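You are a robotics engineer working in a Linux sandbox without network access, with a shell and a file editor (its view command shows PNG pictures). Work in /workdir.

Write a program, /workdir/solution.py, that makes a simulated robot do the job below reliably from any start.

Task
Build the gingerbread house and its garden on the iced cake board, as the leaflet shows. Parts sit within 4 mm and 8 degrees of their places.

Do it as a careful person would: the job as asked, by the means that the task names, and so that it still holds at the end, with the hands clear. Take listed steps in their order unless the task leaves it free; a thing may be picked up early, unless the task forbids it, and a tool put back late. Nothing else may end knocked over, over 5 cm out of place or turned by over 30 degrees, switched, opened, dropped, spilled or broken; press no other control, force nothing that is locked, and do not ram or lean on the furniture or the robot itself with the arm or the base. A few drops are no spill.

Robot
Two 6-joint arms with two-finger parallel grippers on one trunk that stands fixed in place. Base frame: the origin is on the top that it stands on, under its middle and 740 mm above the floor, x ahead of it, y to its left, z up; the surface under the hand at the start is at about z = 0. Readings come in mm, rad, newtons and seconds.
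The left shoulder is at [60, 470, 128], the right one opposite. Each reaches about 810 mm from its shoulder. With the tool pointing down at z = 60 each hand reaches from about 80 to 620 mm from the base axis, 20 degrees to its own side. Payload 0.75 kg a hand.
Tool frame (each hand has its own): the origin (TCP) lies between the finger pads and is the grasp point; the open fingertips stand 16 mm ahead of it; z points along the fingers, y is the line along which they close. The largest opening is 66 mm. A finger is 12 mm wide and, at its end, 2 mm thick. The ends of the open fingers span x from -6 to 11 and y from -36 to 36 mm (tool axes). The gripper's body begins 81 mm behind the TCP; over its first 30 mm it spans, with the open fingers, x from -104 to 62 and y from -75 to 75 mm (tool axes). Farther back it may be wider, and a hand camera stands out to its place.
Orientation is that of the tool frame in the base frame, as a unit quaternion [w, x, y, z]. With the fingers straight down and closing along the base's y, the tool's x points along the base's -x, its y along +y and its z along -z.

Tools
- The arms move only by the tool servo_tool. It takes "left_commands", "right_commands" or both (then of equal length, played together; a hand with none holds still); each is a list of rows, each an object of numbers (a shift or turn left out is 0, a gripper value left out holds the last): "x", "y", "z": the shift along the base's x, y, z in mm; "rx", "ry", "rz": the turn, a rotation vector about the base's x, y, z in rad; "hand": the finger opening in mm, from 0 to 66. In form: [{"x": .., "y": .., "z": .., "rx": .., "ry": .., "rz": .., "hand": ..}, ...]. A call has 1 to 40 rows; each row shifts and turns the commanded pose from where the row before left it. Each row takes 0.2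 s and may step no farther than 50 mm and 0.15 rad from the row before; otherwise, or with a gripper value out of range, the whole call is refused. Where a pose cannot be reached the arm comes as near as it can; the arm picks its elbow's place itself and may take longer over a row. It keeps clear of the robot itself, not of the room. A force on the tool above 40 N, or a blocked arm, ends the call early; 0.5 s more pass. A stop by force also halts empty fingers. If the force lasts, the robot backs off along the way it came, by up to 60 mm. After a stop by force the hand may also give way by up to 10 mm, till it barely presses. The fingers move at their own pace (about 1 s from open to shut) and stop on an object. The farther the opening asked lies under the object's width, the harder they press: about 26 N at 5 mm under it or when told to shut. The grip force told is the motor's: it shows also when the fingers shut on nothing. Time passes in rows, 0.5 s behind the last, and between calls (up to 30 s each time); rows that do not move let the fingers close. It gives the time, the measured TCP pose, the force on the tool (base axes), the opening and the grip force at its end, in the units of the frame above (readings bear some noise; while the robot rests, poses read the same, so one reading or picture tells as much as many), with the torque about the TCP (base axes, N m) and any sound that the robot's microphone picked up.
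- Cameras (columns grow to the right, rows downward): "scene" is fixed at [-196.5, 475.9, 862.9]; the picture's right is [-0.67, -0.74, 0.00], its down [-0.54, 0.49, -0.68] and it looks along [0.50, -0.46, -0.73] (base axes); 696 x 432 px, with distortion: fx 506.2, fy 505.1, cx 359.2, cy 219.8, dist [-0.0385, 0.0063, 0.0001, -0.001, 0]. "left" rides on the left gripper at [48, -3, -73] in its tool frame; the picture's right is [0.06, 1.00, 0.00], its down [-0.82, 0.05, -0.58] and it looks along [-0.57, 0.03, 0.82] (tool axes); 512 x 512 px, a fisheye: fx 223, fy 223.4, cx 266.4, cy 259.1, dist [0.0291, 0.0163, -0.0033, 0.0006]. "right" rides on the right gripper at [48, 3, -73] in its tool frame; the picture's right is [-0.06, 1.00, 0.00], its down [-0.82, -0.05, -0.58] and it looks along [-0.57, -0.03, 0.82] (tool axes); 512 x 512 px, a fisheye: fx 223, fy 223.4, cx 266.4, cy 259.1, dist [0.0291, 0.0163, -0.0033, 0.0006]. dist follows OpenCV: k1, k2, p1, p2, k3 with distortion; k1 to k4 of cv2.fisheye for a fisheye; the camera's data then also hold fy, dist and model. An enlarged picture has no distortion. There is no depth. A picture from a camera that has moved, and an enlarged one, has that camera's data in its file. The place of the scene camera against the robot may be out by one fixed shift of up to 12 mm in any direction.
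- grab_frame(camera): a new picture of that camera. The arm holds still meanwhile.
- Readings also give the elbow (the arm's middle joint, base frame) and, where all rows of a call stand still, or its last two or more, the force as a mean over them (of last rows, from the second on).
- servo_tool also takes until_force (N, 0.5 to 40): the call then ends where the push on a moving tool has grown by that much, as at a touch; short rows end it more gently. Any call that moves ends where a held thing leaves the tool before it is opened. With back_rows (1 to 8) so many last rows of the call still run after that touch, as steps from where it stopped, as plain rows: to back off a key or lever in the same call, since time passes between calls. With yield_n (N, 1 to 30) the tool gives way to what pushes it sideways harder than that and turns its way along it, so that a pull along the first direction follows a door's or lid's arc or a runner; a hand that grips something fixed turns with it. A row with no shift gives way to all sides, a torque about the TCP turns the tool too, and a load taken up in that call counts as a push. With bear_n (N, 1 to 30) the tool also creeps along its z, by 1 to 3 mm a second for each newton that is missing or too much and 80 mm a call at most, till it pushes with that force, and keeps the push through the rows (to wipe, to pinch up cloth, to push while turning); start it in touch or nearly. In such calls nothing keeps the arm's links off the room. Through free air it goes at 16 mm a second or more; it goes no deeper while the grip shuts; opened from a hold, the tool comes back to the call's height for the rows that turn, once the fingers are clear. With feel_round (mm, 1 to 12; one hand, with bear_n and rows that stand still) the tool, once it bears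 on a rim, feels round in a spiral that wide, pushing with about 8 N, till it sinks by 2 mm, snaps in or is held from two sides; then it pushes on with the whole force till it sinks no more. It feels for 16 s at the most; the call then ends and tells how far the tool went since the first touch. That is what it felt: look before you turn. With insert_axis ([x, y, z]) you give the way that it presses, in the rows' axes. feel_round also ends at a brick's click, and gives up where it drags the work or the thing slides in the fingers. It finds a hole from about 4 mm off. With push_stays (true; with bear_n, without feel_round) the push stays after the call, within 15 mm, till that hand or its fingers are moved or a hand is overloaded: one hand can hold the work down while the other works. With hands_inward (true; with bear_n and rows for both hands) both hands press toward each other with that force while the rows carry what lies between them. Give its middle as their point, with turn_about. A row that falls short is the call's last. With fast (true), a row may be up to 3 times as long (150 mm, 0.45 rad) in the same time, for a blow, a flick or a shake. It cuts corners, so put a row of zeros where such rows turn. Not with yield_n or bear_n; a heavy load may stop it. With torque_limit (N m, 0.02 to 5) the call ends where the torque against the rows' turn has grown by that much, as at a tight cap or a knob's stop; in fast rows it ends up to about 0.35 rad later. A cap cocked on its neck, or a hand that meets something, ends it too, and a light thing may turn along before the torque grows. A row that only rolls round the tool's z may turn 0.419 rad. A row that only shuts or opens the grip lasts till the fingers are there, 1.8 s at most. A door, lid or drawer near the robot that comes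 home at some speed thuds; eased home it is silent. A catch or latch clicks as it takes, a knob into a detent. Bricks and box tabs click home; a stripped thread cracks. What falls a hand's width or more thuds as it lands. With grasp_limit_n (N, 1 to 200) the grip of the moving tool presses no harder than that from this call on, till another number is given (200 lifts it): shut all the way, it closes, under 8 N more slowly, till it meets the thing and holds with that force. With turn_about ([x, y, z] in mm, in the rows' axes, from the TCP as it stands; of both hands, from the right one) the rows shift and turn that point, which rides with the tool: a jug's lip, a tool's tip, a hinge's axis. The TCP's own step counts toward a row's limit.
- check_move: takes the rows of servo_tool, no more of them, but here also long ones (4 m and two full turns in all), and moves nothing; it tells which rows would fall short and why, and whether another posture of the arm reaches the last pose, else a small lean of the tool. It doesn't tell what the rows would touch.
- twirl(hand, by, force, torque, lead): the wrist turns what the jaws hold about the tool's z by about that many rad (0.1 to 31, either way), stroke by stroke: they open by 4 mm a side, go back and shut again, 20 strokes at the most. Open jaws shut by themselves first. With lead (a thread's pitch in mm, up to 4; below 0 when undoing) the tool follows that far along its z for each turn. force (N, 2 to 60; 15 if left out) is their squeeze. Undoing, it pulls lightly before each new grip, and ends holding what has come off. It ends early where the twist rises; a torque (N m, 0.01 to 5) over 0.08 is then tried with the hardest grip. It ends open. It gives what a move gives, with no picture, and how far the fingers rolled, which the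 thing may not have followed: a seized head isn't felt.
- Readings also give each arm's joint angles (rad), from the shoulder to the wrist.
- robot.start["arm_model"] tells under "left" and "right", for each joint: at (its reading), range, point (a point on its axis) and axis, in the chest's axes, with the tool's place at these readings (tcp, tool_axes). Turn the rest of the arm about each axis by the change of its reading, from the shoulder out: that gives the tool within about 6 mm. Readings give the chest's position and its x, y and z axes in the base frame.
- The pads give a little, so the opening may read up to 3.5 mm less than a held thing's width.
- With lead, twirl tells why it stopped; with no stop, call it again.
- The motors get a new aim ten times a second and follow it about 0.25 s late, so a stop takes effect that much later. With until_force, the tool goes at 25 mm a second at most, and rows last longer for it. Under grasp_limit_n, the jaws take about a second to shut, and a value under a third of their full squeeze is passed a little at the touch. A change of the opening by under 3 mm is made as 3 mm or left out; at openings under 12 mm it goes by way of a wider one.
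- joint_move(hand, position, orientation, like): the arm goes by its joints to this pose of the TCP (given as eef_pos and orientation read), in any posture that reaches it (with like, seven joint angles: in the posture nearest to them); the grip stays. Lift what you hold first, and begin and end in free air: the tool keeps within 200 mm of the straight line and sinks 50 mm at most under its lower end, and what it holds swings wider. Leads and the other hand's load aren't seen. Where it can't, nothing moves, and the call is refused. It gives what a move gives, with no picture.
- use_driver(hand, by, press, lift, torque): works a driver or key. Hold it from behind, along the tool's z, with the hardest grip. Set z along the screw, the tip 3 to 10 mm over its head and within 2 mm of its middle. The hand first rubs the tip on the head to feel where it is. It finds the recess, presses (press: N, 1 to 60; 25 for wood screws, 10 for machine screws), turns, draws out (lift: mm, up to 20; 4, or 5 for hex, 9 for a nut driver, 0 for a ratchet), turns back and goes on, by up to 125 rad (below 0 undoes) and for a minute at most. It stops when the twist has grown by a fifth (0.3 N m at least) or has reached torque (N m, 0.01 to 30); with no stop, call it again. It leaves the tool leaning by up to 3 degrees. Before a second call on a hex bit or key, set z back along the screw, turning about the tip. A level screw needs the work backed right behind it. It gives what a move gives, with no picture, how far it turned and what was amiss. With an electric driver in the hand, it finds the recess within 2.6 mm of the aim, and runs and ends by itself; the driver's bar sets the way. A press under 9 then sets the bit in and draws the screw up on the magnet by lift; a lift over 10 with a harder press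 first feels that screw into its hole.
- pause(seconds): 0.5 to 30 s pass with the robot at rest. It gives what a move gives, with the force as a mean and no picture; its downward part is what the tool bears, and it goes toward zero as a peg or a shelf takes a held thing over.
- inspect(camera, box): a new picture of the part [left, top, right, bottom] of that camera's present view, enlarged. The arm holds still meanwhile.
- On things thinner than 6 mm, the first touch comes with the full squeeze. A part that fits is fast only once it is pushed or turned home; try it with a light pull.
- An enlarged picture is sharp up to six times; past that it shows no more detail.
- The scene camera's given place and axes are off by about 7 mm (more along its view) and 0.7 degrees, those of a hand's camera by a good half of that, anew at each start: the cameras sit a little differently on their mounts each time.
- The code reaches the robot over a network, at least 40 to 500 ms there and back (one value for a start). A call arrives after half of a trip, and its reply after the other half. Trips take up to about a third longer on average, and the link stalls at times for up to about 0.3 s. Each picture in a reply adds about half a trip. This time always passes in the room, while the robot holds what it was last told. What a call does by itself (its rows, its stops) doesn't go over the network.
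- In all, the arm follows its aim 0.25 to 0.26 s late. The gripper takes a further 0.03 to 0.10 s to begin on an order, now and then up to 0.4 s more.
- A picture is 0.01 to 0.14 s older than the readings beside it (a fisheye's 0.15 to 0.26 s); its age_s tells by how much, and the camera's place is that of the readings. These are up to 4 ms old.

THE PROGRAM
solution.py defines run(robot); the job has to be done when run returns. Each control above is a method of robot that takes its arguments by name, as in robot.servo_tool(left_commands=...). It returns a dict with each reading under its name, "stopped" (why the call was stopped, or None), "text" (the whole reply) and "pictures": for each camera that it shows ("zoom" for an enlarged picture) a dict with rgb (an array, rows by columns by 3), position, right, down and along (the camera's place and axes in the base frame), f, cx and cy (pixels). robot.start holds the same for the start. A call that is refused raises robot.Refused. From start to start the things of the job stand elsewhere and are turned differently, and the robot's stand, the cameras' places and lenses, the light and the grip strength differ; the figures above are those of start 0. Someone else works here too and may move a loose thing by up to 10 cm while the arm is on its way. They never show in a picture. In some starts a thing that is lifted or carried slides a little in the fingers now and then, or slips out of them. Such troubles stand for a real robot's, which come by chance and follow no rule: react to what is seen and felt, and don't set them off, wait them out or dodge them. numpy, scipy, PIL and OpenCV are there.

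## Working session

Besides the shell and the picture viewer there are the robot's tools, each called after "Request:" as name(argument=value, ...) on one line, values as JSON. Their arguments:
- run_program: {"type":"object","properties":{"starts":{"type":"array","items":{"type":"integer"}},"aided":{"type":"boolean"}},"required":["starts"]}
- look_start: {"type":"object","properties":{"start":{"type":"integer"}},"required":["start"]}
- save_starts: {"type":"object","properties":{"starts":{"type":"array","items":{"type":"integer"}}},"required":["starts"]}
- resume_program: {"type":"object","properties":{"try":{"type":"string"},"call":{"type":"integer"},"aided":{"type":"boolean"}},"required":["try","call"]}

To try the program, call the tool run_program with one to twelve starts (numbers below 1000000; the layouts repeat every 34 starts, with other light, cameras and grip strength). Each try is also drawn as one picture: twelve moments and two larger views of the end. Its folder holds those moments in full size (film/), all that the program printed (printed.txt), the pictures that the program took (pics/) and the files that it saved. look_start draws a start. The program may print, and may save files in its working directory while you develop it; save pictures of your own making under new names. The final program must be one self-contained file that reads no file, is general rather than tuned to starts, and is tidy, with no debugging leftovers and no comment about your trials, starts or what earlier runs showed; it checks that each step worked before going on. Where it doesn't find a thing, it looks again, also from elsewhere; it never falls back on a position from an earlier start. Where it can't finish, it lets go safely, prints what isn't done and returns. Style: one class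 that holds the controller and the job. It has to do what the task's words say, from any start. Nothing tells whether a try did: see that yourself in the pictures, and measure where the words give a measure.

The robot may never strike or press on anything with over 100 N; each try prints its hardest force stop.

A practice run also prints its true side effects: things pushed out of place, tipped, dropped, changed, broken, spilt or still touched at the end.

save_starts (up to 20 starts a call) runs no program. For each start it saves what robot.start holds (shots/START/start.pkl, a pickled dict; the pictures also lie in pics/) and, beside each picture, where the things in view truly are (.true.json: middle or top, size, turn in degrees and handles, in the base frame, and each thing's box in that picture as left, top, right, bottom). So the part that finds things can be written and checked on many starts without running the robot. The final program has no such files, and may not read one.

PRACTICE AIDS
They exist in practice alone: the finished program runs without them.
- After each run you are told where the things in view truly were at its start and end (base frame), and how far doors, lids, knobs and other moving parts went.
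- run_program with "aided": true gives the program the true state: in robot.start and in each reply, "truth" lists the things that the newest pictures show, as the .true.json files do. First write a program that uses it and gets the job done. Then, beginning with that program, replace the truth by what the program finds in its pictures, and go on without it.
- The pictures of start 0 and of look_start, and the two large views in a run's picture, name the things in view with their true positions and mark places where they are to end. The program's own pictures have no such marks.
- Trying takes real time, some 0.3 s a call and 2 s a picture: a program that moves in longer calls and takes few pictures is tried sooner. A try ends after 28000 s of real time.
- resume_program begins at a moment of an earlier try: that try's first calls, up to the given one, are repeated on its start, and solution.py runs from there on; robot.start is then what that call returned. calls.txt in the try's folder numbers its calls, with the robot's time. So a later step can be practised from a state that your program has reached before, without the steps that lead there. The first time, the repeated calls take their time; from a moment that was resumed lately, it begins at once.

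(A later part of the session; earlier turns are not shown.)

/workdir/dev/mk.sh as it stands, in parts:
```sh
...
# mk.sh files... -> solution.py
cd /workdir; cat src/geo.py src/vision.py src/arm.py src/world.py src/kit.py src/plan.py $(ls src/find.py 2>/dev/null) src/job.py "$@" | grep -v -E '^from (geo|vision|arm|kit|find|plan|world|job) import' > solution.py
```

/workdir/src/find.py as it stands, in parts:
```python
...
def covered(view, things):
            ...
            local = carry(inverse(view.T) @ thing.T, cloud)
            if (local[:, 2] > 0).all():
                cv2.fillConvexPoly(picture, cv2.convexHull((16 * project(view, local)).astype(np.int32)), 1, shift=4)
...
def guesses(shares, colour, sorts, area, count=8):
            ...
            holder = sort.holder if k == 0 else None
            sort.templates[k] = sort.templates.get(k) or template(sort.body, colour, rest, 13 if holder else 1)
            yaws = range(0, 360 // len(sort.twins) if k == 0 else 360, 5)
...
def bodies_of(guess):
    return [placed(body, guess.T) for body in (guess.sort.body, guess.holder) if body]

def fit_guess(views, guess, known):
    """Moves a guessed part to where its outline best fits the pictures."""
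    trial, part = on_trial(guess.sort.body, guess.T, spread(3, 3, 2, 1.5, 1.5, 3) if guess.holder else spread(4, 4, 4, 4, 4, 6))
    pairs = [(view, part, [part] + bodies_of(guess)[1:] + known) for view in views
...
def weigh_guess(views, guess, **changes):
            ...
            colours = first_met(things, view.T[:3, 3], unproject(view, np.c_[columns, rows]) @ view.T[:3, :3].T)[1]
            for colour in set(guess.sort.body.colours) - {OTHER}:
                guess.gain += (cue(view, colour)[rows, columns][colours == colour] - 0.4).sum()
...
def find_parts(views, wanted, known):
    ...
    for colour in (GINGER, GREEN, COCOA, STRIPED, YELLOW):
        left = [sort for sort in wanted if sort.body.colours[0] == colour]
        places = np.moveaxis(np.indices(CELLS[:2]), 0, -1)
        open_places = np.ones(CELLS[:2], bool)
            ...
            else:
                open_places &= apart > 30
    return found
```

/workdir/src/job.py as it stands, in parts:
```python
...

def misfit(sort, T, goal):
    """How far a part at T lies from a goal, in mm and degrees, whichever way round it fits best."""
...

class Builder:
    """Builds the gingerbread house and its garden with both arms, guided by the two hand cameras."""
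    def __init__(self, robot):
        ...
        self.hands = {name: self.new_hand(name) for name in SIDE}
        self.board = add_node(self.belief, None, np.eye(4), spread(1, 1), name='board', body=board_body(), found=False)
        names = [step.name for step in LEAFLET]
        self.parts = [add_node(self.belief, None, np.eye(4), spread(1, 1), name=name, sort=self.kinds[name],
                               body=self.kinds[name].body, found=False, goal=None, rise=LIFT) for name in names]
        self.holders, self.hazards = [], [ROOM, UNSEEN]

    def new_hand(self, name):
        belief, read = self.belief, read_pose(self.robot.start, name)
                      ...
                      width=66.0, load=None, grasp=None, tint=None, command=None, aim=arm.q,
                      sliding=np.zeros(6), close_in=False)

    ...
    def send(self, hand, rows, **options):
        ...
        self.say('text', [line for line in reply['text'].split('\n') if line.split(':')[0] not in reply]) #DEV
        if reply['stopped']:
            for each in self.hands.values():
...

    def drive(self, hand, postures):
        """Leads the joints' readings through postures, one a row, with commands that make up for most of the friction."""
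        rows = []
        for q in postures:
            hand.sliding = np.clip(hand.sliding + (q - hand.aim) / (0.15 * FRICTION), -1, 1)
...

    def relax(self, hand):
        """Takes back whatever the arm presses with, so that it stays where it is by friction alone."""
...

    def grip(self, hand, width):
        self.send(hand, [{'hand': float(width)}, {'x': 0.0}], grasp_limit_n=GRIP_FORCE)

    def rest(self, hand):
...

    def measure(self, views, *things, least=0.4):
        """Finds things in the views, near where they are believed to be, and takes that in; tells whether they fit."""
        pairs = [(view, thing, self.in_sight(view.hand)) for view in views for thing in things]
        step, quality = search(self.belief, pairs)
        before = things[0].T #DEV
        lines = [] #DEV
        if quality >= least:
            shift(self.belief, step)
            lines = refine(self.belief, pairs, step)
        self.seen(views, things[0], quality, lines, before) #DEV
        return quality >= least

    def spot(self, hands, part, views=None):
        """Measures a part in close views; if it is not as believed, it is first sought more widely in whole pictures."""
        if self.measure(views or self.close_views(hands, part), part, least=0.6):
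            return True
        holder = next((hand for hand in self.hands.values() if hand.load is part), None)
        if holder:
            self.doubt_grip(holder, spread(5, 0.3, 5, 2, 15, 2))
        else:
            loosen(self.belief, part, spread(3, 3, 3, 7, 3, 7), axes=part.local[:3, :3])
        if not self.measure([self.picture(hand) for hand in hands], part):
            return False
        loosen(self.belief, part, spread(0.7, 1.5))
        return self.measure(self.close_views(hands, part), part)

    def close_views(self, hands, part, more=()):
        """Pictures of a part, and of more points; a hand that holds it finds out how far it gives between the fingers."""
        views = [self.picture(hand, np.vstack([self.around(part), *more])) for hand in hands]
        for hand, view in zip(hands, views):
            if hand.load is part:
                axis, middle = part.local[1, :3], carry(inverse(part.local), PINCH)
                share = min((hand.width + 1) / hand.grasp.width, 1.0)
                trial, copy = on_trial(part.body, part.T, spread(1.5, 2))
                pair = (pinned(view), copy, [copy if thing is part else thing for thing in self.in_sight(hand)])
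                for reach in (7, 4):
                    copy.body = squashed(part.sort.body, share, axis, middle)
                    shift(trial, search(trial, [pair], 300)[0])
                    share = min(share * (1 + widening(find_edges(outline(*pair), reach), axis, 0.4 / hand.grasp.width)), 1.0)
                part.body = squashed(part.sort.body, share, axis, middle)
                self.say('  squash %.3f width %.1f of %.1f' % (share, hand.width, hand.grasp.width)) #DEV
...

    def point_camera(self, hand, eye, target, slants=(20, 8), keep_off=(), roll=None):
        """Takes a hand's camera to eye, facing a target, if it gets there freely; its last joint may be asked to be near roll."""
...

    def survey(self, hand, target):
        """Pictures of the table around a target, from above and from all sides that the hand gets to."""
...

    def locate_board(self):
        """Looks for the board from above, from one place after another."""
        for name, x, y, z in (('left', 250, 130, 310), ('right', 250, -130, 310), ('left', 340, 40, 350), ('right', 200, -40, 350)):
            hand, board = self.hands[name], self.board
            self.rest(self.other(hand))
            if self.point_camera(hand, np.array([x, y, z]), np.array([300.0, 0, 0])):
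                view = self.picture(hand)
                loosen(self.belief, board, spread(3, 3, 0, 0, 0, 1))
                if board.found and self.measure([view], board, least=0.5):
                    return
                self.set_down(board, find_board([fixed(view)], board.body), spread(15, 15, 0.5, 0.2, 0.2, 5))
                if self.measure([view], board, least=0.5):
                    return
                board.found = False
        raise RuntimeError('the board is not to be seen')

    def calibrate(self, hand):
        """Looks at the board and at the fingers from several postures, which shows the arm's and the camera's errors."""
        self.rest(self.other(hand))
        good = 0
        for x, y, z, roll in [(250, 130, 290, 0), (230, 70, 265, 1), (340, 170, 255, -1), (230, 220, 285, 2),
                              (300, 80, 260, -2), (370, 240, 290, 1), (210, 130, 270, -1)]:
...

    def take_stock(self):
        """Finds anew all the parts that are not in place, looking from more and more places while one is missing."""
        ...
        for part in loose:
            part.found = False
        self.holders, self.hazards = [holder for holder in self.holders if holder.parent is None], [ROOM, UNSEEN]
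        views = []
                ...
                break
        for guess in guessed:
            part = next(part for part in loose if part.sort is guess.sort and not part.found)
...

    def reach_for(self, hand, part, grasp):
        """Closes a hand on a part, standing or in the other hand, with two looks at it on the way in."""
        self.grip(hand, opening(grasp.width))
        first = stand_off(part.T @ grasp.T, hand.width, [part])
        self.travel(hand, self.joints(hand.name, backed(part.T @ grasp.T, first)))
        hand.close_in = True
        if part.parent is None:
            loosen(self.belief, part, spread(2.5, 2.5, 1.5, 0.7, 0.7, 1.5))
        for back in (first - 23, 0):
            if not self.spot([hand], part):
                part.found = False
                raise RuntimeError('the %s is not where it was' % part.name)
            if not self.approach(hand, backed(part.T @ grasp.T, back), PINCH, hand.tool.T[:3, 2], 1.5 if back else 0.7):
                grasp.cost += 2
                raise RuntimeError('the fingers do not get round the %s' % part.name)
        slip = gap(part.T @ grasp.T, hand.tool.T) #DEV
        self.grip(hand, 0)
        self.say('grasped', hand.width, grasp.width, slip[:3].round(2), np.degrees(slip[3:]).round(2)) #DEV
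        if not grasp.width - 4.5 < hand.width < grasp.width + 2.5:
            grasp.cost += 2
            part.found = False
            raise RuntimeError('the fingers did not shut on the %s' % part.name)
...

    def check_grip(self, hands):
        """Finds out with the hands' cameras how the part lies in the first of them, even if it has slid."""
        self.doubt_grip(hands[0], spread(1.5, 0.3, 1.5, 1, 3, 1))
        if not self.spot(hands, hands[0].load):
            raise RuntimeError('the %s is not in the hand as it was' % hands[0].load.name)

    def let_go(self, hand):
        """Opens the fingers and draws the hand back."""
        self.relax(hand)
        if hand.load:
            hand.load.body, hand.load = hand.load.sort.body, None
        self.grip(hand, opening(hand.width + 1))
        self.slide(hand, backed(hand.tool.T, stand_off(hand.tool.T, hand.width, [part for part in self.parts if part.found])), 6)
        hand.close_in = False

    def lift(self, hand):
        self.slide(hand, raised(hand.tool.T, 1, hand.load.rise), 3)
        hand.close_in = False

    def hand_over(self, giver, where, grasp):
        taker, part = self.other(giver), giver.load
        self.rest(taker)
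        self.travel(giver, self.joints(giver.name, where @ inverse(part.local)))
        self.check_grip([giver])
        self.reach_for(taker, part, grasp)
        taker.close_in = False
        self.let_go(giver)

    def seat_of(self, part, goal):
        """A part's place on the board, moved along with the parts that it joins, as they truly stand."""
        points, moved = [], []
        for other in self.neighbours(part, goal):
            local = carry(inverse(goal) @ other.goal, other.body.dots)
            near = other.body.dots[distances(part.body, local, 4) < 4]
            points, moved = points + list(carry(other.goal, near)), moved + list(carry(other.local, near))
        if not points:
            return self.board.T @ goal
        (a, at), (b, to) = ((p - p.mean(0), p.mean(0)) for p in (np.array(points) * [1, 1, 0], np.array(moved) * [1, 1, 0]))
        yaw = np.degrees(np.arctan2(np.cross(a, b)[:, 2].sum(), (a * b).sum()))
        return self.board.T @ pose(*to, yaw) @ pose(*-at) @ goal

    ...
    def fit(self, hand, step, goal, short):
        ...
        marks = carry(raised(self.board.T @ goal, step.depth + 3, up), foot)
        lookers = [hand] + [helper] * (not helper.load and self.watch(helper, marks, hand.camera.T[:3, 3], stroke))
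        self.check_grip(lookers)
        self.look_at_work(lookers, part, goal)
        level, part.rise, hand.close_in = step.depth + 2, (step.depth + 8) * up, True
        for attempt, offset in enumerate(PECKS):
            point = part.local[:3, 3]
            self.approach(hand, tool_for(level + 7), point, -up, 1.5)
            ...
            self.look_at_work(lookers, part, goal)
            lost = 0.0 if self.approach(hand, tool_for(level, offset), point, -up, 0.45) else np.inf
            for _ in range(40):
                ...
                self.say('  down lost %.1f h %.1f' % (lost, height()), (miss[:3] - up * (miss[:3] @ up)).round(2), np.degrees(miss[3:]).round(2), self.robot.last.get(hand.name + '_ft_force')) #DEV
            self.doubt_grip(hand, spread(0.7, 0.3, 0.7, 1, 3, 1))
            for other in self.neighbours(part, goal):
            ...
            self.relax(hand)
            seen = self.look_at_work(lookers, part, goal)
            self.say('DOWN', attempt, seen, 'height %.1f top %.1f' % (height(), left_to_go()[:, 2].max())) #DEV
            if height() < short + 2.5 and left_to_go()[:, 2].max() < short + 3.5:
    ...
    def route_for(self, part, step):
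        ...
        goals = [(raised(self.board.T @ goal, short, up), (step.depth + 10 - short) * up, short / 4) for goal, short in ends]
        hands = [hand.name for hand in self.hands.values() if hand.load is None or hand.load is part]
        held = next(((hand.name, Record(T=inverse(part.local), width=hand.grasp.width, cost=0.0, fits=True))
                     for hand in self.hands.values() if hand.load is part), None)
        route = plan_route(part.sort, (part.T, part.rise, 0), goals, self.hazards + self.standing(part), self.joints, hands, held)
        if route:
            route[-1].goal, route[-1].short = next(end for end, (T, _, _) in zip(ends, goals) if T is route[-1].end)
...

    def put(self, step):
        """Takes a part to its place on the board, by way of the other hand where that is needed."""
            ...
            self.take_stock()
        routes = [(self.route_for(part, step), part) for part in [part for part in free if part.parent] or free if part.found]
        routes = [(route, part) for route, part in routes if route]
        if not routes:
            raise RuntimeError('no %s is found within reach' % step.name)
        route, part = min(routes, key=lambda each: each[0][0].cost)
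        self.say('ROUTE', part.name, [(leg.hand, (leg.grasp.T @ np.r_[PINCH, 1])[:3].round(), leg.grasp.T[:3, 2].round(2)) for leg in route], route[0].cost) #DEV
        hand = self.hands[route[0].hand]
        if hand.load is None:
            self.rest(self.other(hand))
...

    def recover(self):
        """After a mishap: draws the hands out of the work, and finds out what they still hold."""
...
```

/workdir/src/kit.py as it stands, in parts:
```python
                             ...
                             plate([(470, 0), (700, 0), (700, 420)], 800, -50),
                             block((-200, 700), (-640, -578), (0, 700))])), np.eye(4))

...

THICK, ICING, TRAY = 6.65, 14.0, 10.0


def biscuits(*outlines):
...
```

```bash
cd /workdir && cp -r src tmp/src_ctx7 && python3 - <<'E'
import sys; sys.path.insert(0,'dev')
from sub import *
f='src/kit.py'
sub(f,(between(f,'def cane_body():','def board_body():'),'''def cane_body():
    """Fourteen stripes up the stem and eight round the hook, white and red by turns."""
    def stripe(T, length):
        return carry(T, lathe([(3.9, -length / 2), (3.9, length / 2)], sides=12))

    stripes = [stripe(pose(z=z), 4) for z in range(2, 56, 4)]
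    stripes += [stripe(pose(11, 0, 56, pitch=12.5 + angle) @ pose(-10.74), 4.76) for angle in range(0, 200, 25)]
    return solid((RED, stripes[1::2]), (OTHER, stripes[::2]))


'''),
('''                             block((-200, 700), (-640, -578), (0, 700))])), np.eye(4))''',
'''                             block((-200, 700), (-640, -578), (0, 700))]
                     + [block(xs, (y - half, y + half), (0, top)) for y in (470, -470)
                        for xs, half, top in (((-60, 160), 105, 100), ((0, 120), 60, 300))])), np.eye(4))'''),
('''def across(points, yaws, width, cost=0.0, pitch=0.0):
    """Lines along which the fingers may close: through points, along the y axis turned by each yaw."""
    return [(pose(*point, yaw) @ pose(roll=pitch), width, cost) for point in points for yaw in yaws]
''','''def across(points, yaws, width, cost=0.0, pitch=0.0, eye=-np.inf):
    """Lines along which the fingers may close: through points, along the y axis turned by each yaw.

    The hand's camera has to be higher than eye."""
    return [(pose(*point, yaw) @ pose(roll=pitch), width, cost, eye) for point in points for yaw in yaws]
'''),
('def faces(body, step, to_biscuit=np.eye(4)):','def faces(body, step, to_biscuit=np.eye(4), cost=0.0):'),
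('(to_biscuit @ pose(*point), 7.0, 4 * (1 - share))','(to_biscuit @ pose(*point), 7.0, cost + 4 * (1 - share), -np.inf)'),
('''def kind(body, lines, rests, holder=None, twin=True):
    """A sort of part: its body, where it can be pinched, how it can lie, and what holds it upright on a tray."""''',
'''def kind(body, lines, rests, holder=None, twin=True, far=None):
    """A sort of part: its body, where it can be pinched, how it can lie, what holds it upright, how it looks from afar."""'''),
('return Record(body=body, lines=lines,','return Record(body=body, far=far or body, lines=lines,'),
('''        'roof': kind(roof, across([(0, 0, 14)], round_about, 17.4) + across([(0, 0, 16.5)], round_about, 17.4, 1) + [
            (T, width, cost + 3) for T, width, cost in faces(solid(slab), 12.5, roof_frame @ pose(z=6))],
            [pose(), pose(roll=158), pose(roll=202)], twin=False),''',
'''        'roof': kind(roof, across([(0, 0, 14)], round_about, 17.4, eye=55) + across([(0, 0, 16.5)], round_about, 17.4, 1, eye=55)
                     + faces(solid(slab), 12.5, roof_frame @ pose(z=6), 3), [pose(), pose(roll=158), pose(roll=202)], twin=False),'''),
("    round_about = range(0, 180, 30)\n","    cane, round_about = cane_body(), range(0, 180, 30)\n"),
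('''        'cane': kind(cane_body(), across''','''        'cane': kind(cane, across'''),
('''round_about, 8, 1.5), flat + [pose(roll=-90)], socket, twin=False)}''','''round_about, 8, 1.5), flat + [pose(roll=-90)], socket,
                     twin=False, far=solid((STRIPED, cane.clouds)))}'''),
)
f='src/plan.py'
sub(f,('''        width, cost = (np.repeat([line[k] for line in sort.lines], len(turns)) for k in (1, 2))''',
'''        width, cost, eye = (np.repeat([line[k] for line in sort.lines], len(turns)) for k in (1, 2, 3))'''),
('''        sort.grasps = [Record(T=T[k], width=width[k], cost=cost[k], fits=None) for k in np.nonzero(depth <= 22)[0]]''',
'''        usable = (depth <= 22) & ((T @ (48, 0, -73, 1))[:, 2] > eye)
        sort.grasps = [Record(T=T[k], width=width[k], cost=cost[k], fits=None) for k in np.nonzero(usable)[0]]'''),
('''    """The cost of holding a part with the tool poses: by their tilt, the part's leverage and the joints' limits."""''',
'''    """The cost of holding a part with the tool poses: by their tilt, the part's leverage, the joints' limits and the stretch."""'''),
('''    return np.where(room > 1, cost, np.inf)''','''    return np.where(room > 1, cost + ((52 - np.degrees(postures[0][..., 2])).clip(0) / 8) ** 2, np.inf)'''),
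('def sighting(eye, target, mount, slants=(20, 8)):','def sighting(eye, target, mount, slants):'),
(between(f,'def vantage_points(',None),'''def vantage_points(marks, things, other=None):
    """Places around some marks, best first by how near and unhidden they are, and by what they add to another hand's view."""
    centre = marks.mean(0)
    ways = np.array([pose(yaw=around, pitch=-up)[:3, 0] for up in (15, 28, 42, 58, 75) for around in range(0, 360, 15)])
    free = np.array([first_met(things, mark, ways)[0] for mark in marks])
    worth = np.where(ways[:, 2] < 0.3, 0.8, 1.0)
    if other:
        worth *= 0.1 + np.linalg.norm(np.cross(ways, unit(other.camera.T[:3, 3] - centre)), axis=1) ** 2
        worth *= 0.6 + 0.4 * np.abs(ways @ other.tool.T[:3, 1])
    places = [((free[:, k] > reach).mean() ** 2 * share / np.sqrt(reach), k, reach)
              for k, share in enumerate(worth) for reach in (170, 220, 280, 350)]
    return [centre + ways[k] * reach for score, k, reach in sorted(places, reverse=True) if score > 0.002]
'''))
f='src/find.py'
sub(f,('''    local = (np.indices(CELLS, np.float32).reshape(3, -1).T * CELL + np.float32(CORNER + CELL / 2 - view.T[:3, 3])) \\
        @ np.float32(view.T[:3, :3])
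    reach = np.sqrt((local * local).sum(1))
    cells = np.nonzero((reach < 480) & (local[:, 2] > 0.43 * reach))[0]
    pixels = project(view, local[cells]).round().astype(np.int32).clip(0, 511) @ np.int32([1, 512])
    shown = clear.ravel()[pixels]
    return pinned(view, clear=clear, cells=cells[shown], pixels=pixels[shown])
''','''    layer = np.indices((1, *CELLS[1:])).reshape(3, -1).T * CELL + CORNER + CELL / 2
    cells, pixels = [], []
    for k in range(CELLS[0]):
        local = carry(inverse(view.T), layer + [k * CELL, 0, 0]).astype(np.float32)
        reach = np.linalg.norm(local, axis=1)
        near = np.nonzero((reach < 480) & (local[:, 2] > 0.43 * reach))[0]
        at = project(view, local[near]).round().astype(np.int32).clip(0, 511) @ np.int32([1, 512])
        shown = clear.ravel()[at]
        cells.append(np.int32(near[shown] + k * len(layer)))
        pixels.append(at[shown])
    return pinned(view, clear=clear, cells=np.concatenate(cells), pixels=np.concatenate(pixels), masks={})
'''),
("            if (local[:, 2] > 0).all():","            if (local[:, 2] > 0.1 * np.linalg.norm(local, axis=1)).all():"),
("sort.templates.get(k) or template(sort.body,","sort.templates.get(k) or template(sort.far,"),
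("for body in (guess.sort.body, guess.holder) if body]","for body in (guess.sort.far, guess.holder) if body]"),
("    trial, part = on_trial(guess.sort.body,","    trial, part = on_trial(guess.sort.far,"),
("            for colour in set(guess.sort.body.colours) - {OTHER}:","            for colour in set(guess.sort.far.colours) - {OTHER}:"),
("        left = [sort for sort in wanted if sort.body.colours[0] == colour]\n","        left = [sort for sort in wanted if sort.far.colours[0] == colour]\n"),
('''                open_places &= apart > 30
''','''                open_places &= apart > 30
        for view in views:
            view.masks.clear()
'''),
)
f='src/vision.py'
sub(f,('''    keep &= thing.body.colours[piece] != OTHER
    points, out,''','''    points, out,'''),
('''    return Record(view=view, thing=thing, points=points[keep], out=out[keep], inside=own[keep], outside=colour[2][keep])
''','''    flip = (own == OTHER) & (colour[2] == RED) & (depth[2] < reach + 6)
    keep &= (own != OTHER) | flip
    return Record(view=view, thing=thing, points=points[keep], out=np.where(flip[:, None], -out, out)[keep],
                  inside=np.where(flip, RED, own)[keep], outside=np.where(flip, OTHER, colour[2])[keep])
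'''),
('''    same = (line.inside == line.outside)[:, None]
    score = np.where(same, np.minimum(inner, outer) * ramp(contrast, 2, 14), inner - outer)
''','''    step = np.minimum(inner, outer) * ramp(contrast, 2, 14)
    score = np.where((line.inside == line.outside)[:, None], step, inner - outer)
    score = np.where(((line.inside == WHITE) & (line.outside == OTHER))[:, None], np.maximum(score, 0.7 * step), score)
'''),
("            RED: lambda: ramp(warm - 1.5 * deep.clip(0), 0.3, 0.6) * ramp(r, 50, 70),","            RED: lambda: ramp(warm - 1.5 * deep.clip(0), 0.18, 0.42) * ramp(r, 30, 45),"),
)
open(f,'a').write('''

def lead(view, thing, T, things):
    """From -1 to 1, how far a picture speaks for a thing's lying at T and not where it is, and the area that tells."""
    pixels = block(np.arange(4, 508, 3), np.arange(4, 508, 3), [0])[:, :2]
    rays, eye = unproject(view, pixels) @ view.T[:3, :3].T, view.T[:3, 3]
    here, there = (np.isfinite(cast(thing.body, each, eye, rays)[0]) for each in (thing.T, T))
    pixels, rays = pixels[here | there].astype(int), rays[here | there]
    here, there = (first_met([each] + [other for other in things if other is not thing], eye, rays)[1]
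                   for each in (thing, placed(thing.body, T)))
    colour = thing.body.colours[0]
    tells = (here == colour) != (there == colour)
    votes = np.where(there == colour, 1, -1) * (2 * likeness(view, colour)[pixels[:, 1], pixels[:, 0]] - 1)
    return votes[tells].sum(), tells.sum()
''')
E
grep -n "left_commands\|out of reach" runs/016_start40/printed.txt | head -3; python3 - <<'E'
import pickle
for s in (40,42,43,41):
    rows=pickle.load(open(f'/workdir/runs/016_start{s}/rows.pkl','rb'))
    for n,(nm,k,r) in enumerate(rows):
        x=[(a,r[a]) for a in r if 'reach' in a or 'heard' in a]
        if x: print(s,n+1,str(x)[:150],r.get('left_eef_pos'),r.get('right_eef_pos'))
E
```

```text
42 1117 [('left hand out of reach, approached as far as the arm can', 'row 18 (row 18: joint 5 at its end (1 is at the shoulder); short by 5.0 mm and 0.0 rad) [361.7, 116.7, 156.2] [272.2, 45.5, 164.2]
43 420 [('left hand out of reach, approached as far as the arm can', "row 22 (row 22: the arm would meet the robot's body; short by 4.0 mm and 0.017 rad)")] [178.0, 525.0, 88.7] [329.2, -387.3, 262.9]
43 422 [('left hand out of reach, approached as far as the arm can', "row 1 (row 1: the arm would meet the robot's body; short by 6.0 mm and 0.017 rad)")] [178.3, 525.0, 88.8] [329.1, -387.3, 263.0]
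```

```bash
cd /workdir && python3 - <<'E'
import sys; sys.path.insert(0,'dev')
from sub import *
f='src/vision.py'
sub(f,('''    """From -1 to 1, how far a picture speaks for a thing's lying at T and not where it is, and the area that tells."""''',
'''    """Of the pixels that tell a thing at T from one where it is believed: how many more speak for T, and their count."""'''))
f='src/world.py'
sub(f,('''def loosen(''','''def remember(belief):
    return belief.P.copy(), [item.local for item in belief.nodes]


def recall(belief, memory):
    belief.P = memory[0].copy()
    for item, local in zip(belief.nodes, memory[1]):
        item.local = local
    settle(belief)


def loosen('''),
('''def search(belief, pairs, tries=1200):''','''def search(belief, pairs, tries=1200):'''))
f='src/plan.py'
sub(f,('def plan_route(sort, source, goals, things, joints, hands, held=None):','def plan_route(sort, source, goals, things, joints, held=None, shunned=()):'),
('''    Sources and goals are (pose, rise, cost). Gives the legs, each with one of the hands, its grasp and the part's pose
    at its end, which is a hand-over in mid-air on all but the last leg; an empty list where there is no way.
''','''    Sources and goals are (pose, rise, cost); grasps like the shunned ones cost more. Gives the legs, each with a hand,
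    its grasp and the part's pose at its end, which is a hand-over in mid-air on all but the last; none if there is no way.
'''),
('''    if held:
        start.costs''','''    tools = np.array([grasp.T for grasp in choices])
    for T in shunned:
        own += 1.5 * (((tools * T)[:, :3, :3].sum((1, 2)) > 2.85) & (np.linalg.norm((tools - T)[:, :3, 3], axis=1) < 14))
    if held:
        start.costs'''),
("        for hand in hands:\n            reached,","        for hand in SIDE:\n            reached,"),
("                if not len(live) or len(hands) == 1:","                if not len(live):"),
("np.tile(hand_over_bounds(choices), (2, 1, 1))","np.tile(hand_over_bounds(tools), (2, 1, 1))"),
('''def hand_over_bounds(choices):
    """For each two grasps, about the least that a hand-over between them costs."""
    tools = np.array([grasp.T for grasp in choices])
''','''def hand_over_bounds(tools):
    """For each two grasps, about the least that a hand-over between them costs."""
'''))

f='src/job.py'
sub(f,
(between(f,'def misfit(','class Builder:'),'''def matching(sort, T, place):
    """A place, taken the way round that is nearest to a part's pose T."""
    return min((place @ twin for twin in sort.twins), key=lambda goal: np.linalg.norm(gap(T, goal)[3:]))


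def misfit(sort, T, place):
    """How far a part at T lies from a place, in mm and degrees."""
    goal = matching(sort, T, place)
    return np.linalg.norm(carry(T - goal, sort.body.middle)), np.degrees(np.linalg.norm(gap(T, goal)[3:]))


def sits(part, place):
    """Whether a part on the board is in its place, with something to spare."""
    mm, degrees = misfit(part.sort, part.local, place)
    return mm < 3.3 and degrees < 6.5


def has_slipped(hand):
    return hand.load is not None and hand.width < hand.grasp.width - 4.5


'''),
("        self.holders, self.hazards = [], [ROOM, UNSEEN]\n\n","        self.holders, self.hazards, self.shunned = [], [ROOM, UNSEEN], []\n\n"),
("sliding=np.zeros(6), close_in=False)","sliding=np.zeros(6), close_in=False, shut=False)"),
(between(f,"        if reply['stopped']:","    def drive("),'''        if reply['stopped'] or 'out of reach' in reply['text']:
            for each in self.hands.values():
                each.command, each.aim = None, each.arm.q
            loosen(self.belief, self.board, spread(3, 3, 0, 0, 0, 1))
            raise RuntimeError('a move was stopped: %s' % (reply['stopped'] or 'out of reach'))
        if any(has_slipped(each) for each in self.hands.values()):
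            raise RuntimeError('a part has slipped out of the fingers')

'''),
("        rows = []\n        for q in postures:","        if hand.command is None:\n            self.take_command(hand)\n        rows = []\n        for q in postures:"),
('''    def relax(self, hand):''','''    def push(self, hand, T, point, way):
        """Goes on along way toward T in short steps, with a point on the tool in line, till it is there or is held up."""
        ahead, lost = carry(T - hand.tool.T, point) @ way, 0.0
        for _ in range(60):
            if lost > 3 or ahead < 1:
                break
            self.steer(hand, raised(T, 3 - ahead, way), point, way)
            before, ahead = ahead, carry(T - hand.tool.T, point) @ way
            lost = max(0.0, lost + 2 - 1.5 * (before - ahead))
            miss = carry(T - hand.tool.T, point) #DEV
            self.say('  down lost %.1f h %.1f' % (lost, ahead), (miss - way * ahead).round(2), np.degrees(gap(hand.tool.T, T)[3:]).round(2), self.robot.last.get(hand.name + '_ft_force')) #DEV

    def relax(self, hand):'''),
('''    def grip(self, hand, width):
''','''    def grip(self, hand, width):
        hand.shut = width == 0
'''),
(between(f,"    def measure(","    def close_views("),'''    def measure(self, views, *things, least=0.4):
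        """Finds things in the views, near where they are believed to be, and takes that in; gives the fit, or 0."""
        pairs = [(view, thing, self.in_sight(view.hand)) for view in views for thing in things]
        step, quality = search(self.belief, pairs)
        before = things[0].T #DEV
        lines = [] #DEV
        if quality >= least:
            shift(self.belief, step)
            lines = refine(self.belief, pairs, step)
        self.seen(views, things[0], quality, lines, before) #DEV
        return quality if quality >= least else 0.0

    def spot(self, hands, part, views=None):
        """Measures a part in close views; where it does not fit well there, it is also sought more widely."""
        views, before = views or self.close_views(hands, part), remember(self.belief)
        near = self.measure(views, part)
        if near < 0.6:
            nearby = remember(self.belief)
            recall(self.belief, before)
            if self.seek(hands, part) > near + 0.05:
                return True
            recall(self.belief, nearby)
        return near > 0

    def seek(self, hands, part):
        """Measures a part that may have tipped, or swung round between the fingers or in its socket; gives the fit, or 0."""
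        holder = next((hand for hand in self.hands.values() if hand.load is part), None)
        views = [self.picture(hand, carry(part.T, part.body.middle) + block(*[(-55, 55)] * 3)) for hand in hands]
        swings = [part.local]
        if holder:
            swings += [pose(*PINCH, pitch=angle) @ pose(*-PINCH) @ part.local for angle in range(20, 360, 20)]
        elif part.sort.holder is SOCKET:
            swings += [part.local @ pose(yaw=angle) for angle in range(20, 360 // len(part.sort.twins), 20)]
        fits = [search(*self.trial(views, part, part.T @ inverse(part.local) @ local, spread(3, 7)), 300)[1] for local in swings]
        if max(fits) > max(fits[0] + 0.1, 0.55):
            part.local = swings[np.argmax(fits)]
        if holder:
            self.doubt_grip(holder, spread(5, 0.3, 5, 2, 15, 2))
        else:
            loosen(self.belief, part, spread(3, 3, 3, 7, 7, 7))
            settle(self.belief)
        if not self.measure(views, part):
            return 0.0
        loosen(self.belief, part, spread(0.7, 1.5))
        return self.measure(self.close_views(hands, part), part)

    def trial(self, views, part, T, sigma):
        """A belief of its own about a copy of a part at T, and the pairs by which to search for that copy in some views."""
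        trial, copy = on_trial(part.body, T, sigma)
        return trial, [(pinned(view), copy, [copy if thing is part else thing for thing in self.in_sight(view.hand)])
                       for view in views]

    def check_way_round(self, hands, part):
        """Makes sure by the hands' last pictures that a part whose two ends differ does not lie the other way round."""
        if len(part.sort.twins) == 1:
            votes, count = np.sum([lead(view, part, part.T @ pose(yaw=180), self.in_sight(view.hand))
                                   for view in self.belief.views if any(view.hand is hand for hand in hands)], axis=0)
            self.say('  round %.0f of %d' % (votes, count)) #DEV
            if votes > 8 + 0.25 * count:
                part.local = part.local @ pose(yaw=180)
                settle(self.belief)
                raise RuntimeError('the %s lies the other way round' % part.name)

'''),
('''                trial, copy = on_trial(part.body, part.T, spread(1.5, 2))
                pair = (pinned(view), copy, [copy if thing is part else thing for thing in self.in_sight(hand)])
                for reach in (7, 4):
                    copy.body =''','''                trial, (pair,) = self.trial([view], part, part.T, spread(1.5, 2))
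                for reach in (7, 4):
                    pair[1].body ='''),
(between(f,"    def point_camera(","    def survey("),'''    def point_camera(self, hand, eye, marks, slants=(20, 8), keep_off=(), roll=None):
        """Takes a hand's camera to eye, facing some marks, if it gets there freely; its last joint may be asked to be near roll."""
        marks = np.atleast_2d(marks)
        tools = sighting(eye, marks.mean(0), hand.mount, slants)
        postures = self.joints(hand.name, tools)
        hidden = np.array([np.isfinite(first_met(hand_at(T, hand.width), eye, unit(marks - eye))[0]).mean() for T in tools])
        effort = np.abs(postures - hand.aim).sum(1) / 10 if roll is None else np.abs(postures[:, 5] - roll)
        for k in np.argsort((12 - leeway(postures)).clip(0) / 4 + tools[:, 2, 2] + effort + 6 * hidden)[:3]:
            q = postures[k]
            if leeway(q) > 4 and hidden[k] < 0.2 and clearance(self.bodies(hand, q), self.obstacles(hand) + list(keep_off), 25, 25) >= 25:
                way = self.way_to(hand, q)
                if way:
                    self.follow(hand, way)
                    return True
        return False

    def watch(self, hand, marks, other=None, keep_off=()):
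        """Takes a hand to a good place to look at marks from, if there is one; another hand may be looking already."""
        screens = self.standing(self.parts if other is None else ()) if False else self.standing() + self.bodies(self.other(hand))[:4]
        places = vantage_points(marks, screens, other)
        wider = np.r_[marks, marks.mean(0) + 1.3 * (marks - marks.mean(0))]
        return any(self.point_camera(hand, eye, wider, (14, 2), keep_off) for eye in places)

'''.replace("self.standing(self.parts if other is None else ()) if False else self.standing()","self.standing(but)").replace("other=None, keep_off=()):\n        \"\"\"Takes a hand to","other=None, keep_off=(), but=None):\n        \"\"\"Takes a hand to")),
(between(f,"    def locate_board(","    def calibrate("),'''    def locate_board(self):
        """Looks for the board from above, from one place after another."""
        for name, x, y, z in (('left', 250, 130, 310), ('right', 250, -130, 310), ('left', 340, 40, 350), ('right', 200, -40, 350)):
            hand, board = self.hands[name], self.board
            self.rest(self.other(hand))
            if hand.load or not self.point_camera(hand, np.array([x, y, z]), (300, 0, 0)):
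                continue
            view, before = self.picture(hand), remember(self.belief)
            for sigma in (10, 40) if board.found else ():
                loosen(self.belief, board, spread(sigma, sigma, 0, 0, 0, sigma / 4))
                if self.measure([view], board, least=0.5):
                    return
            known = board.found
            self.set_down(board, find_board([fixed(view)], board.body), spread(15, 15, 0.5, 0.2, 0.2, 5))
            if self.measure([view], board, least=0.5):
                return
            board.found = known
            recall(self.belief, before)
        raise RuntimeError('the board is not to be seen')

'''),
(between(f,"    def take_stock(","        for guess in guessed:"),'''    def take_stock(self, name=None):
        """Finds anew the parts that are not in place, from more and more places while one is missing.

        With the name of a part that has gone astray, it also looks where that last was, and asks only for that."""
        for hand in self.hands.values():
            self.rest(hand)
        loose = [part for part in self.parts if part.goal is None]
        astray = [part.T[:2, 3] for part in loose if part.name == name and not part.found and part.T[:3, 3].any()]
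        rounds = [[('left' if y > 0 else 'right', x, y) for x, y in astray] + SURVEYS[0]] + SURVEYS[1:]
        for part in loose:
            part.found = False
        self.holders, self.hazards = [holder for holder in self.holders if holder.parent is None], [ROOM, UNSEEN]
        views = []
        for surveys in rounds:
            for side, x, y in surveys:
                views += self.survey(self.hands[side], np.array([x, y, 30.0]))
                self.rest(self.hands[side])
            known = [thing for thing in [self.board] + self.parts if thing.found]
            guessed = find_parts(views, [part.sort for part in loose], known)
            self.dump_survey(views, guessed) #DEV
            if all(sum(guess.sort is part.sort for guess in guessed) == sum(each.sort is part.sort for each in loose)
                   for part in loose if name in (None, part.name)):
                break
'''),
(between(f,"    def reach_for(","        slip = gap("),'''    def reach_for(self, hand, part, grasp):
        """Closes a hand on a part, standing or in the other hand, with two looks at it on the way in."""
        self.grip(hand, opening(grasp.width))
        first = stand_off(part.T @ grasp.T, hand.width, [part])
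        self.travel(hand, self.joints(hand.name, backed(part.T @ grasp.T, first)))
        hand.close_in = True
        if part.parent is None:
            loosen(self.belief, part, spread(2.5, 2.5, 1.5, 0.7, 0.7, 1.5))
        for back in (first - 23, 0):
            if not self.spot([hand], part):
                part.found = False
                raise RuntimeError('the %s is not where it was' % part.name)
            if back:
                self.check_way_round([hand], part)
            target = backed(part.T @ grasp.T, back)
            shift_mm, turn_rad = np.linalg.norm(gap(backed(hand.tool.T, -23 if back else 23 - first), target).reshape(2, 3), axis=1)
            if shift_mm > 25 or turn_rad > 0.35:
                raise RuntimeError('the %s lies otherwise than it seemed' % part.name)
            if not self.approach(hand, target, PINCH, hand.tool.T[:3, 2], 1.5 if back else 0.7):
                raise RuntimeError('the fingers do not get round the %s' % part.name)
'''),
('''            grasp.cost += 2
            part.found = False
''','''            part.found = False
'''),
(between(f,"    def check_grip(","    def lift("),'''    def check_grip(self, hands):
        """Finds out with the hands' cameras how the part lies in the first of them, even if it has slid."""
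        part, before = hands[0].load, hands[0].load.local
        self.doubt_grip(hands[0], spread(1.5, 0.3, 1.5, 1, 3, 1))
        if not self.spot(hands, part):
            part.doubts += 1
            raise RuntimeError('the %s is not to be made out in the hand' % part.name)
        self.check_way_round(hands, part)
        if np.linalg.norm(gap(before, part.local)[3:]) > 0.25:
            raise RuntimeError('the %s has swung round in the hand' % part.name)

    def let_go(self, hand):
        """Opens the fingers, as far as there is room, and draws the hand back."""
        self.relax(hand)
        part, hand.load, hand.close_in = hand.load, None, True
        if part:
            part.body = part.sort.body
        if hand.shut:
            least, things = min(max(hand.width + 6, 12), 66), self.standing(part)
            width = next((width for width in np.arange(opening(hand.width + 1), least, -2)
                          if clearance(hand_at(hand.tool.T, width), things, 1.5) >= 1.5), least)
            self.grip(hand, width)
            if hand.width < width - 2.5:
                self.grip(hand, max(hand.width - 3, least))
        self.slide(hand, backed(hand.tool.T, stand_off(hand.tool.T, hand.width, [each for each in self.parts if each.found])), 6)
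        hand.close_in = False

    def put_down(self, hand):
        """Lowers what a hand holds onto the freest spot of the table that it reaches, and lets go."""
        part, things = hand.load, self.standing() + [ROOM]
        size = np.linalg.norm(carry(part.local, part.body.corners), axis=1).max()
        spots = block(range(120, 440, 20), range(-440, 441, 20), [35])
        room = np.min([distances(thing.body, carry(inverse(thing.T), spots + [0, 0, 100 * (thing is ROOM)]), 120)
                       for thing in things], axis=0)
        self.rest(self.other(hand))
        for spot in spots[np.argsort(-room)]:
            high, low = (pose(*spot[:2], z) @ DOWN for z in (size + 15, 17))
            postures = self.joints(hand.name, np.array([high, low]))
            way = leeway(postures).min() > 5 and self.way_to(hand, postures[0])
            if way:
                self.follow(hand, way)
                self.push(hand, low, PINCH, -UP)
                self.set_down(part, part.T, spread(5, 5))
                self.let_go(hand)
                part.found, part.doubts = False, 0
                return
        raise RuntimeError('there is no room to put the %s down' % part.name)

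'''),
("found=False, goal=None, rise=LIFT)","found=False, goal=None, rise=LIFT, doubts=0)"),
('''        for view in views:
            self.measure([view], self.board)
        for other in self.neighbours(part, goal):
            self.measure(views, other)
        return self.spot(hands, part, views)
''','''        fits = [self.measure([view], self.board) for view in views]
        fits += [self.measure(views, other) for other in self.neighbours(part, goal)]
        if not any(fits):
            loosen(self.belief, self.board, spread(4, 4, 0, 0, 0, 1))
            if not self.measure([self.picture(hand) for hand in hands], self.board):
                self.board.doubted = True
                raise RuntimeError('the board is not where it was')
            views = None
        return self.spot(hands, part, views)

    def examine(self, part, place):
        """Looks at a part on the board with both hands, from two sides; tells whether it sits in its place."""
        marks, lookers = carry(part.T, part.body.dots[::len(part.body.dots) // 30]), []
        first, second = sorted(self.hands.values(), key=lambda hand: SIDE[hand.name] * part.T[1, 3])
        self.rest(second)
        for hand in (first, second):
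            lookers += [hand] * self.watch(hand, marks, *lookers, but=part)
        loosen(self.belief, part, spread(1.5, 3))
        part.found = bool(lookers) and self.look_at_work(lookers, part, matching(part.sort, part.local, place))
        self.say('EXAMINED', part.name, len(lookers), part.found, 'miss %.2f mm %.2f deg' % misfit(part.sort, part.local, place)) #DEV
        return part.found and sits(part, place)
'''),
("name='board', body=board_body(), found=False)","name='board', body=board_body(), found=False,\n                              doubted=False)"),
("self.watch(helper, marks, hand.camera.T[:3, 3], stroke))","self.watch(helper, marks, hand, stroke))"),
("lookers = [hand] + [helper] * (not helper.load and self.watch(","lookers = [hand] + [helper] * (self.watch("),
("        self.check_grip(lookers)\n        self.look_at_work(lookers, part, goal)\n","        loosen(self.belief, self.board, spread(0.5, 0.5, 0, 0, 0, 0.15))\n        self.check_grip(lookers)\n        self.look_at_work(lookers, part, goal)\n"),
("        for attempt, offset in enumerate(PECKS):\n","        attempt = -1 #DEV\n        for offset in PECKS:\n            attempt += 1 #DEV\n"),
(between(f,"            lost = 0.0 if self.approach(","            self.doubt_grip(hand, spread(0.7, 0.3, 0.7, 1, 3, 1))"),
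'''            if self.approach(hand, tool_for(level, offset), point, -up, 0.45):
                self.push(hand, tool_for(short or -2, offset), point, -up)
'''),
("            seen = self.look_at_work(lookers, part, goal)\n            self.say('DOWN', attempt, seen,","            self.look_at_work(lookers, part, goal)\n            self.say('DOWN', attempt, True,"),
("        hands = [hand.name for hand in self.hands.values() if hand.load is None or hand.load is part]\n",""),
("self.hazards + self.standing(part), self.joints, hands, held)","self.hazards + self.standing(part), self.joints,\n                           held, self.shunned)"),
(between(f,"    def put(self, step):","        routes = [(self.route_for"),'''    def in_place(self, part, step):
        """Whether a part that is not in a hand sits in a step's place already."""
        if not part.found or any(hand.load is part for hand in self.hands.values()) or \\
                misfit(part.sort, inverse(self.board.T) @ part.T, step.place)[0] > 9:
            return False
        self.holders = [holder for holder in self.holders if holder.parent is not part]
        reparent(self.belief, part, self.board)
        part.rise = (step.depth + 8) * self.board.T[:3, :3] @ step.up
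        if self.examine(part, step.place):
            part.goal = matching(part.sort, part.local, step.place)
        return part.goal is not None

    def put(self, step):
        """Takes a part to its place on the board, by way of the other hand where that is needed."""
        free = [part for part in self.parts if part.name == step.name and part.goal is None]
        if not any(part.parent for part in free) and not all(part.found for part in free):
            self.take_stock(step.name)
        if any(self.in_place(part, step) for part in free):
            return
'''),
("        if not routes:\n","        if not routes:\n            self.give_up_on(free)\n"),
("        hand = self.hands[route[0].hand]\n","        self.shunned += [leg.grasp.T for leg in route]\n        hand = self.hands[route[0].hand]\n"),
(between(f,"    def recover(self):",None),'''    def give_up_on(self, parts):
        """Drops what is believed of some parts, so that they are put down, or sought anew."""
        for part in parts:
            if any(hand.load is part for hand in self.hands.values()):
                part.doubts = 2
            else:
                part.found = False

    def recover(self):
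        """After a mishap: draws the hands out of the work, and finds out what they still hold."""
        for hand in self.hands.values():
            part = hand.load
            if part and (part.parent is not hand.tool or has_slipped(hand)):
                hand.load, part.body, hand.close_in = None, part.sort.body, hand.close_in or part.parent is not hand.tool
                part.found = part.parent is not hand.tool
            elif part:
                part.found = True
        for part in self.parts:
            if part.parent and not part.found:
                self.set_down(part, part.T, spread(5, 5))
                part.found, part.doubts = False, 0
        for hand in sorted(self.hands.values(), key=lambda hand: hand.load is not None):
            if hand.close_in and hand.load:
                self.relax(hand)
                self.lift(hand)
            elif hand.close_in:
                self.let_go(hand)
            if hand.load and hand.load.doubts > 1:
                self.put_down(hand)
        if self.board.doubted:
            self.locate_board()
            self.board.doubted = False

    def attempt(self, what, action, *arguments):
        """Carries out an action, recovering from mishaps a few times; tells whether it was done."""
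        self.shunned = []
        for tries in range(ATTEMPTS):
            try:
                if tries:
                    self.recover()
                action(*arguments)
                return True
            except (RuntimeError, self.robot.Refused) as trouble:
                print('%s: %s' % (what, trouble))
                self.say('TROUBLE', what, trouble) #DEV
                self.trace() #DEV
        return False

    def get_ready(self):
        self.locate_board()
        for hand in self.hands.values():
            self.calibrate(hand)
        self.take_stock()

    def part_at(self, step):
        return next((part for part in self.parts if part.name == step.name and part.goal is not None
                     and misfit(part.sort, part.goal, step.place)[0] < 1), None)

    def look_over(self):
        """Looks at the work from all round; parts that bear no others and no longer sit count as not in place."""
        steps = [step for k, step in enumerate(LEAFLET) if not any(
            self.part_at(later) is other for later in LEAFLET[k + 1:]
            for other in self.neighbours(self.part_at(step), step.place))]
        parts, seen = [self.part_at(step) for step in steps], np.zeros(len(steps))
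        for part in parts:
            loosen(self.belief, part, spread(1.5, 4))
        for x, y in ((150, -190), (-150, -190), (-190, 110), (190, 110)):
            eyes = [carry(self.board.T, (share * x, share * y, 240)) for share in (1, 0.7, 0.4)]
            hand = self.hands['left' if eyes[0][1] > 0 else 'right']
            self.rest(self.other(hand))
            if any(self.point_camera(hand, eye, carry(self.board.T, (x / 4, y / 4, 50)), (8, -4)) for eye in eyes):
                view = self.picture(hand)
                seen += [self.measure([view], thing) for thing in [self.board] + parts][1:]
        for step, part, fit in zip(steps, parts, seen):
            self.say('OVER', part.name, 'fit %.2f' % fit, 'miss %.2f mm %.2f deg' % misfit(part.sort, part.local, step.place)) #DEV
        for step, part, fit in zip(steps, parts, seen):
            if not (fit > 0.9 and sits(part, step.place) or self.examine(part, step.place)):
                part.goal = None

    def clear_hands(self):
        """Puts down what is still held, and takes both hands away from the work."""
        self.recover()
        for hand in self.hands.values():
            if hand.load:
                self.put_down(hand)
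            self.rest(hand)

    def do_steps(self):
        """Carries out, in their order, the steps of the leaflet that are still to do."""
        return all(self.part_at(step) or self.attempt(step.name, self.put, step) for step in LEAFLET)

    def build(self):
        if self.attempt('getting ready', self.get_ready) and self.do_steps() and self.attempt('looking over', self.look_over):
            self.do_steps()
        self.attempt('clearing the hands', self.clear_hands)
        undone = [step.name for step in LEAFLET if not self.part_at(step)]
        print('Not in place: %s.' % ', '.join(undone) if undone else 'The house and its garden are built.')
'''),
)
f='src/kit.py'
sub(f,("    socket = solid((OTHER, [lathe([(10, -TRAY), (10, 16)], sides=12)]))\n",""),
("[pose(), pose(roll=89)], socket)","[pose(), pose(roll=89)], SOCKET)"),("[pose(roll=-90)], socket,","[pose(roll=-90)], SOCKET,"),
("THICK, ICING, TRAY = 6.65, 14.0, 10.0\n","THICK, ICING, TRAY = 6.65, 14.0, 10.0\nSOCKET = solid((OTHER, [lathe([(10, -TRAY), (10, 16)], sides=12)]))\n"))
E
grep -n "def watch" -A8 src/job.py; cat dev/plantest.py | head -40
```

```text
365:    def watch(self, hand, marks, other=None, keep_off=(), but=None):
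366-        """Takes a hand to a good place to look at marks from, if there is one; another hand may be looking already."""
367-        screens = self.standing(but) + self.bodies(self.other(hand))[:4]
368-        places = vantage_points(marks, screens, other)
369-        wider = np.r_[marks, marks.mean(0) + 1.3 * (marks - marks.mean(0))]
370-        return any(self.point_camera(hand, eye, wider, (14, 2), keep_off) for eye in places)
371-
372-    def survey(self, hand, target):
373-        """Pictures of the table around a target, from above and from all sides that the hand gets to."""
from dv import *
from plan import *
K=make_kinds(); B=board_body()
NAMES={'gingerbread wall':'wall','gingerbread roof':'roof','split-top tree biscuit':'split-top tree','pointed tree biscuit':'pointed tree','gingerbread fence':'fence','candy cane':'cane','chocolate door biscuit':'door'}
def truth_of(s):
    out={}
    for c in ('scene','left','right'):
        f=f'/workdir/shots/{s}/pics/000_{c}.true.json'
        if not os.path.exists(f): continue
        d=json.load(open(f))
        for t in (d if isinstance(d,list) else d['things']): out[(t['name'],tuple(t['centre']))]=t
    return list(out.values())
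def layout(s,rng):
    parts=[]; fixed=[ROOM]; board=None
    for t in truth_of(s):
        n=NAMES.get(t['name'],t['name']); T=pose(*t['centre'][:2],10 if n!='roof' else max(0,t['centre'][2]-12),t['yaw'])
        if 'board' in n: board=placed(B,pose(*t['centre'][:2],0,t['yaw'])); continue
        if n not in K: continue
        if n=='cane': T=T@pose(-11); cy=T[1,3]
        parts.append(Record(name=n,body=K[n].body,T=T))
    parts.append(Record(name='lollipop',body=K['lollipop'].body,T=pose(285,cy-8,10,-90)))
    parts.append(Record(name='chimney',body=K['chimney'].body,T=pose(rng.uniform(140,220),cy+rng.uniform(40,130),10,rng.uniform(0,180))))
    for p in parts:
        h=K[p.name].holder
        if h: fixed.append(placed(solid((OTHER,[block((-h,h),(-9,9) if h not in(10,11) else (-h,h),(-10,12.5 if h not in (10,11) else 17))])),p.T))
    return board,parts,fixed
def tilt(T): return np.degrees(np.arccos(np.clip(-T[2,2],-1,1)))
if __name__=='__main__':
  for s in map(int,sys.argv[1:]):
    rng=np.random.default_rng(s); board,parts,fixed=layout(s,rng); off={h:np.radians(rng.normal(size=6)*1.5) for h in SIDE}
    joints=lambda h,T:backward(h,T)-off[h]; out=[]; t0=time.time(); done=[]
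    for n,G,e in LEAFLET:
        c=[p for p in parts if p.name==n and not any(p is d for d in done)]
        if not c: out.append(n[:2]+':?'); continue
        p=c[0]; things=fixed+[board]+[q for q in parts if q is not p]
        goals=[(raised(board.T@G@tw,d),e+4-d,d/4) for tw in K[n].twins for d in ((0,4,8) if n=='pointed tree' else (0,))]
        t=time.time(); r=plan_route(K[n],(p.T,22,0),goals,things,joints)
        out.append(n[:2]+':'+(''.join(l.hand[0] for l in r)+'%.0f/%.0f=%.0f'%(tilt(p.T@r[0].grasp.T),tilt(r[-1].end@r[-1].grasp.T),r[0].cost) if r else 'NONE')+('(%ds)'%(time.time()-t) if time.time()-t>4 else ''))
        p.T=board.T@G; done.append(p)
    print(s,board.T[:2,3],round(heading(board.T)),' '.join(out),'%.0fs'%(time.time()-t0))
```

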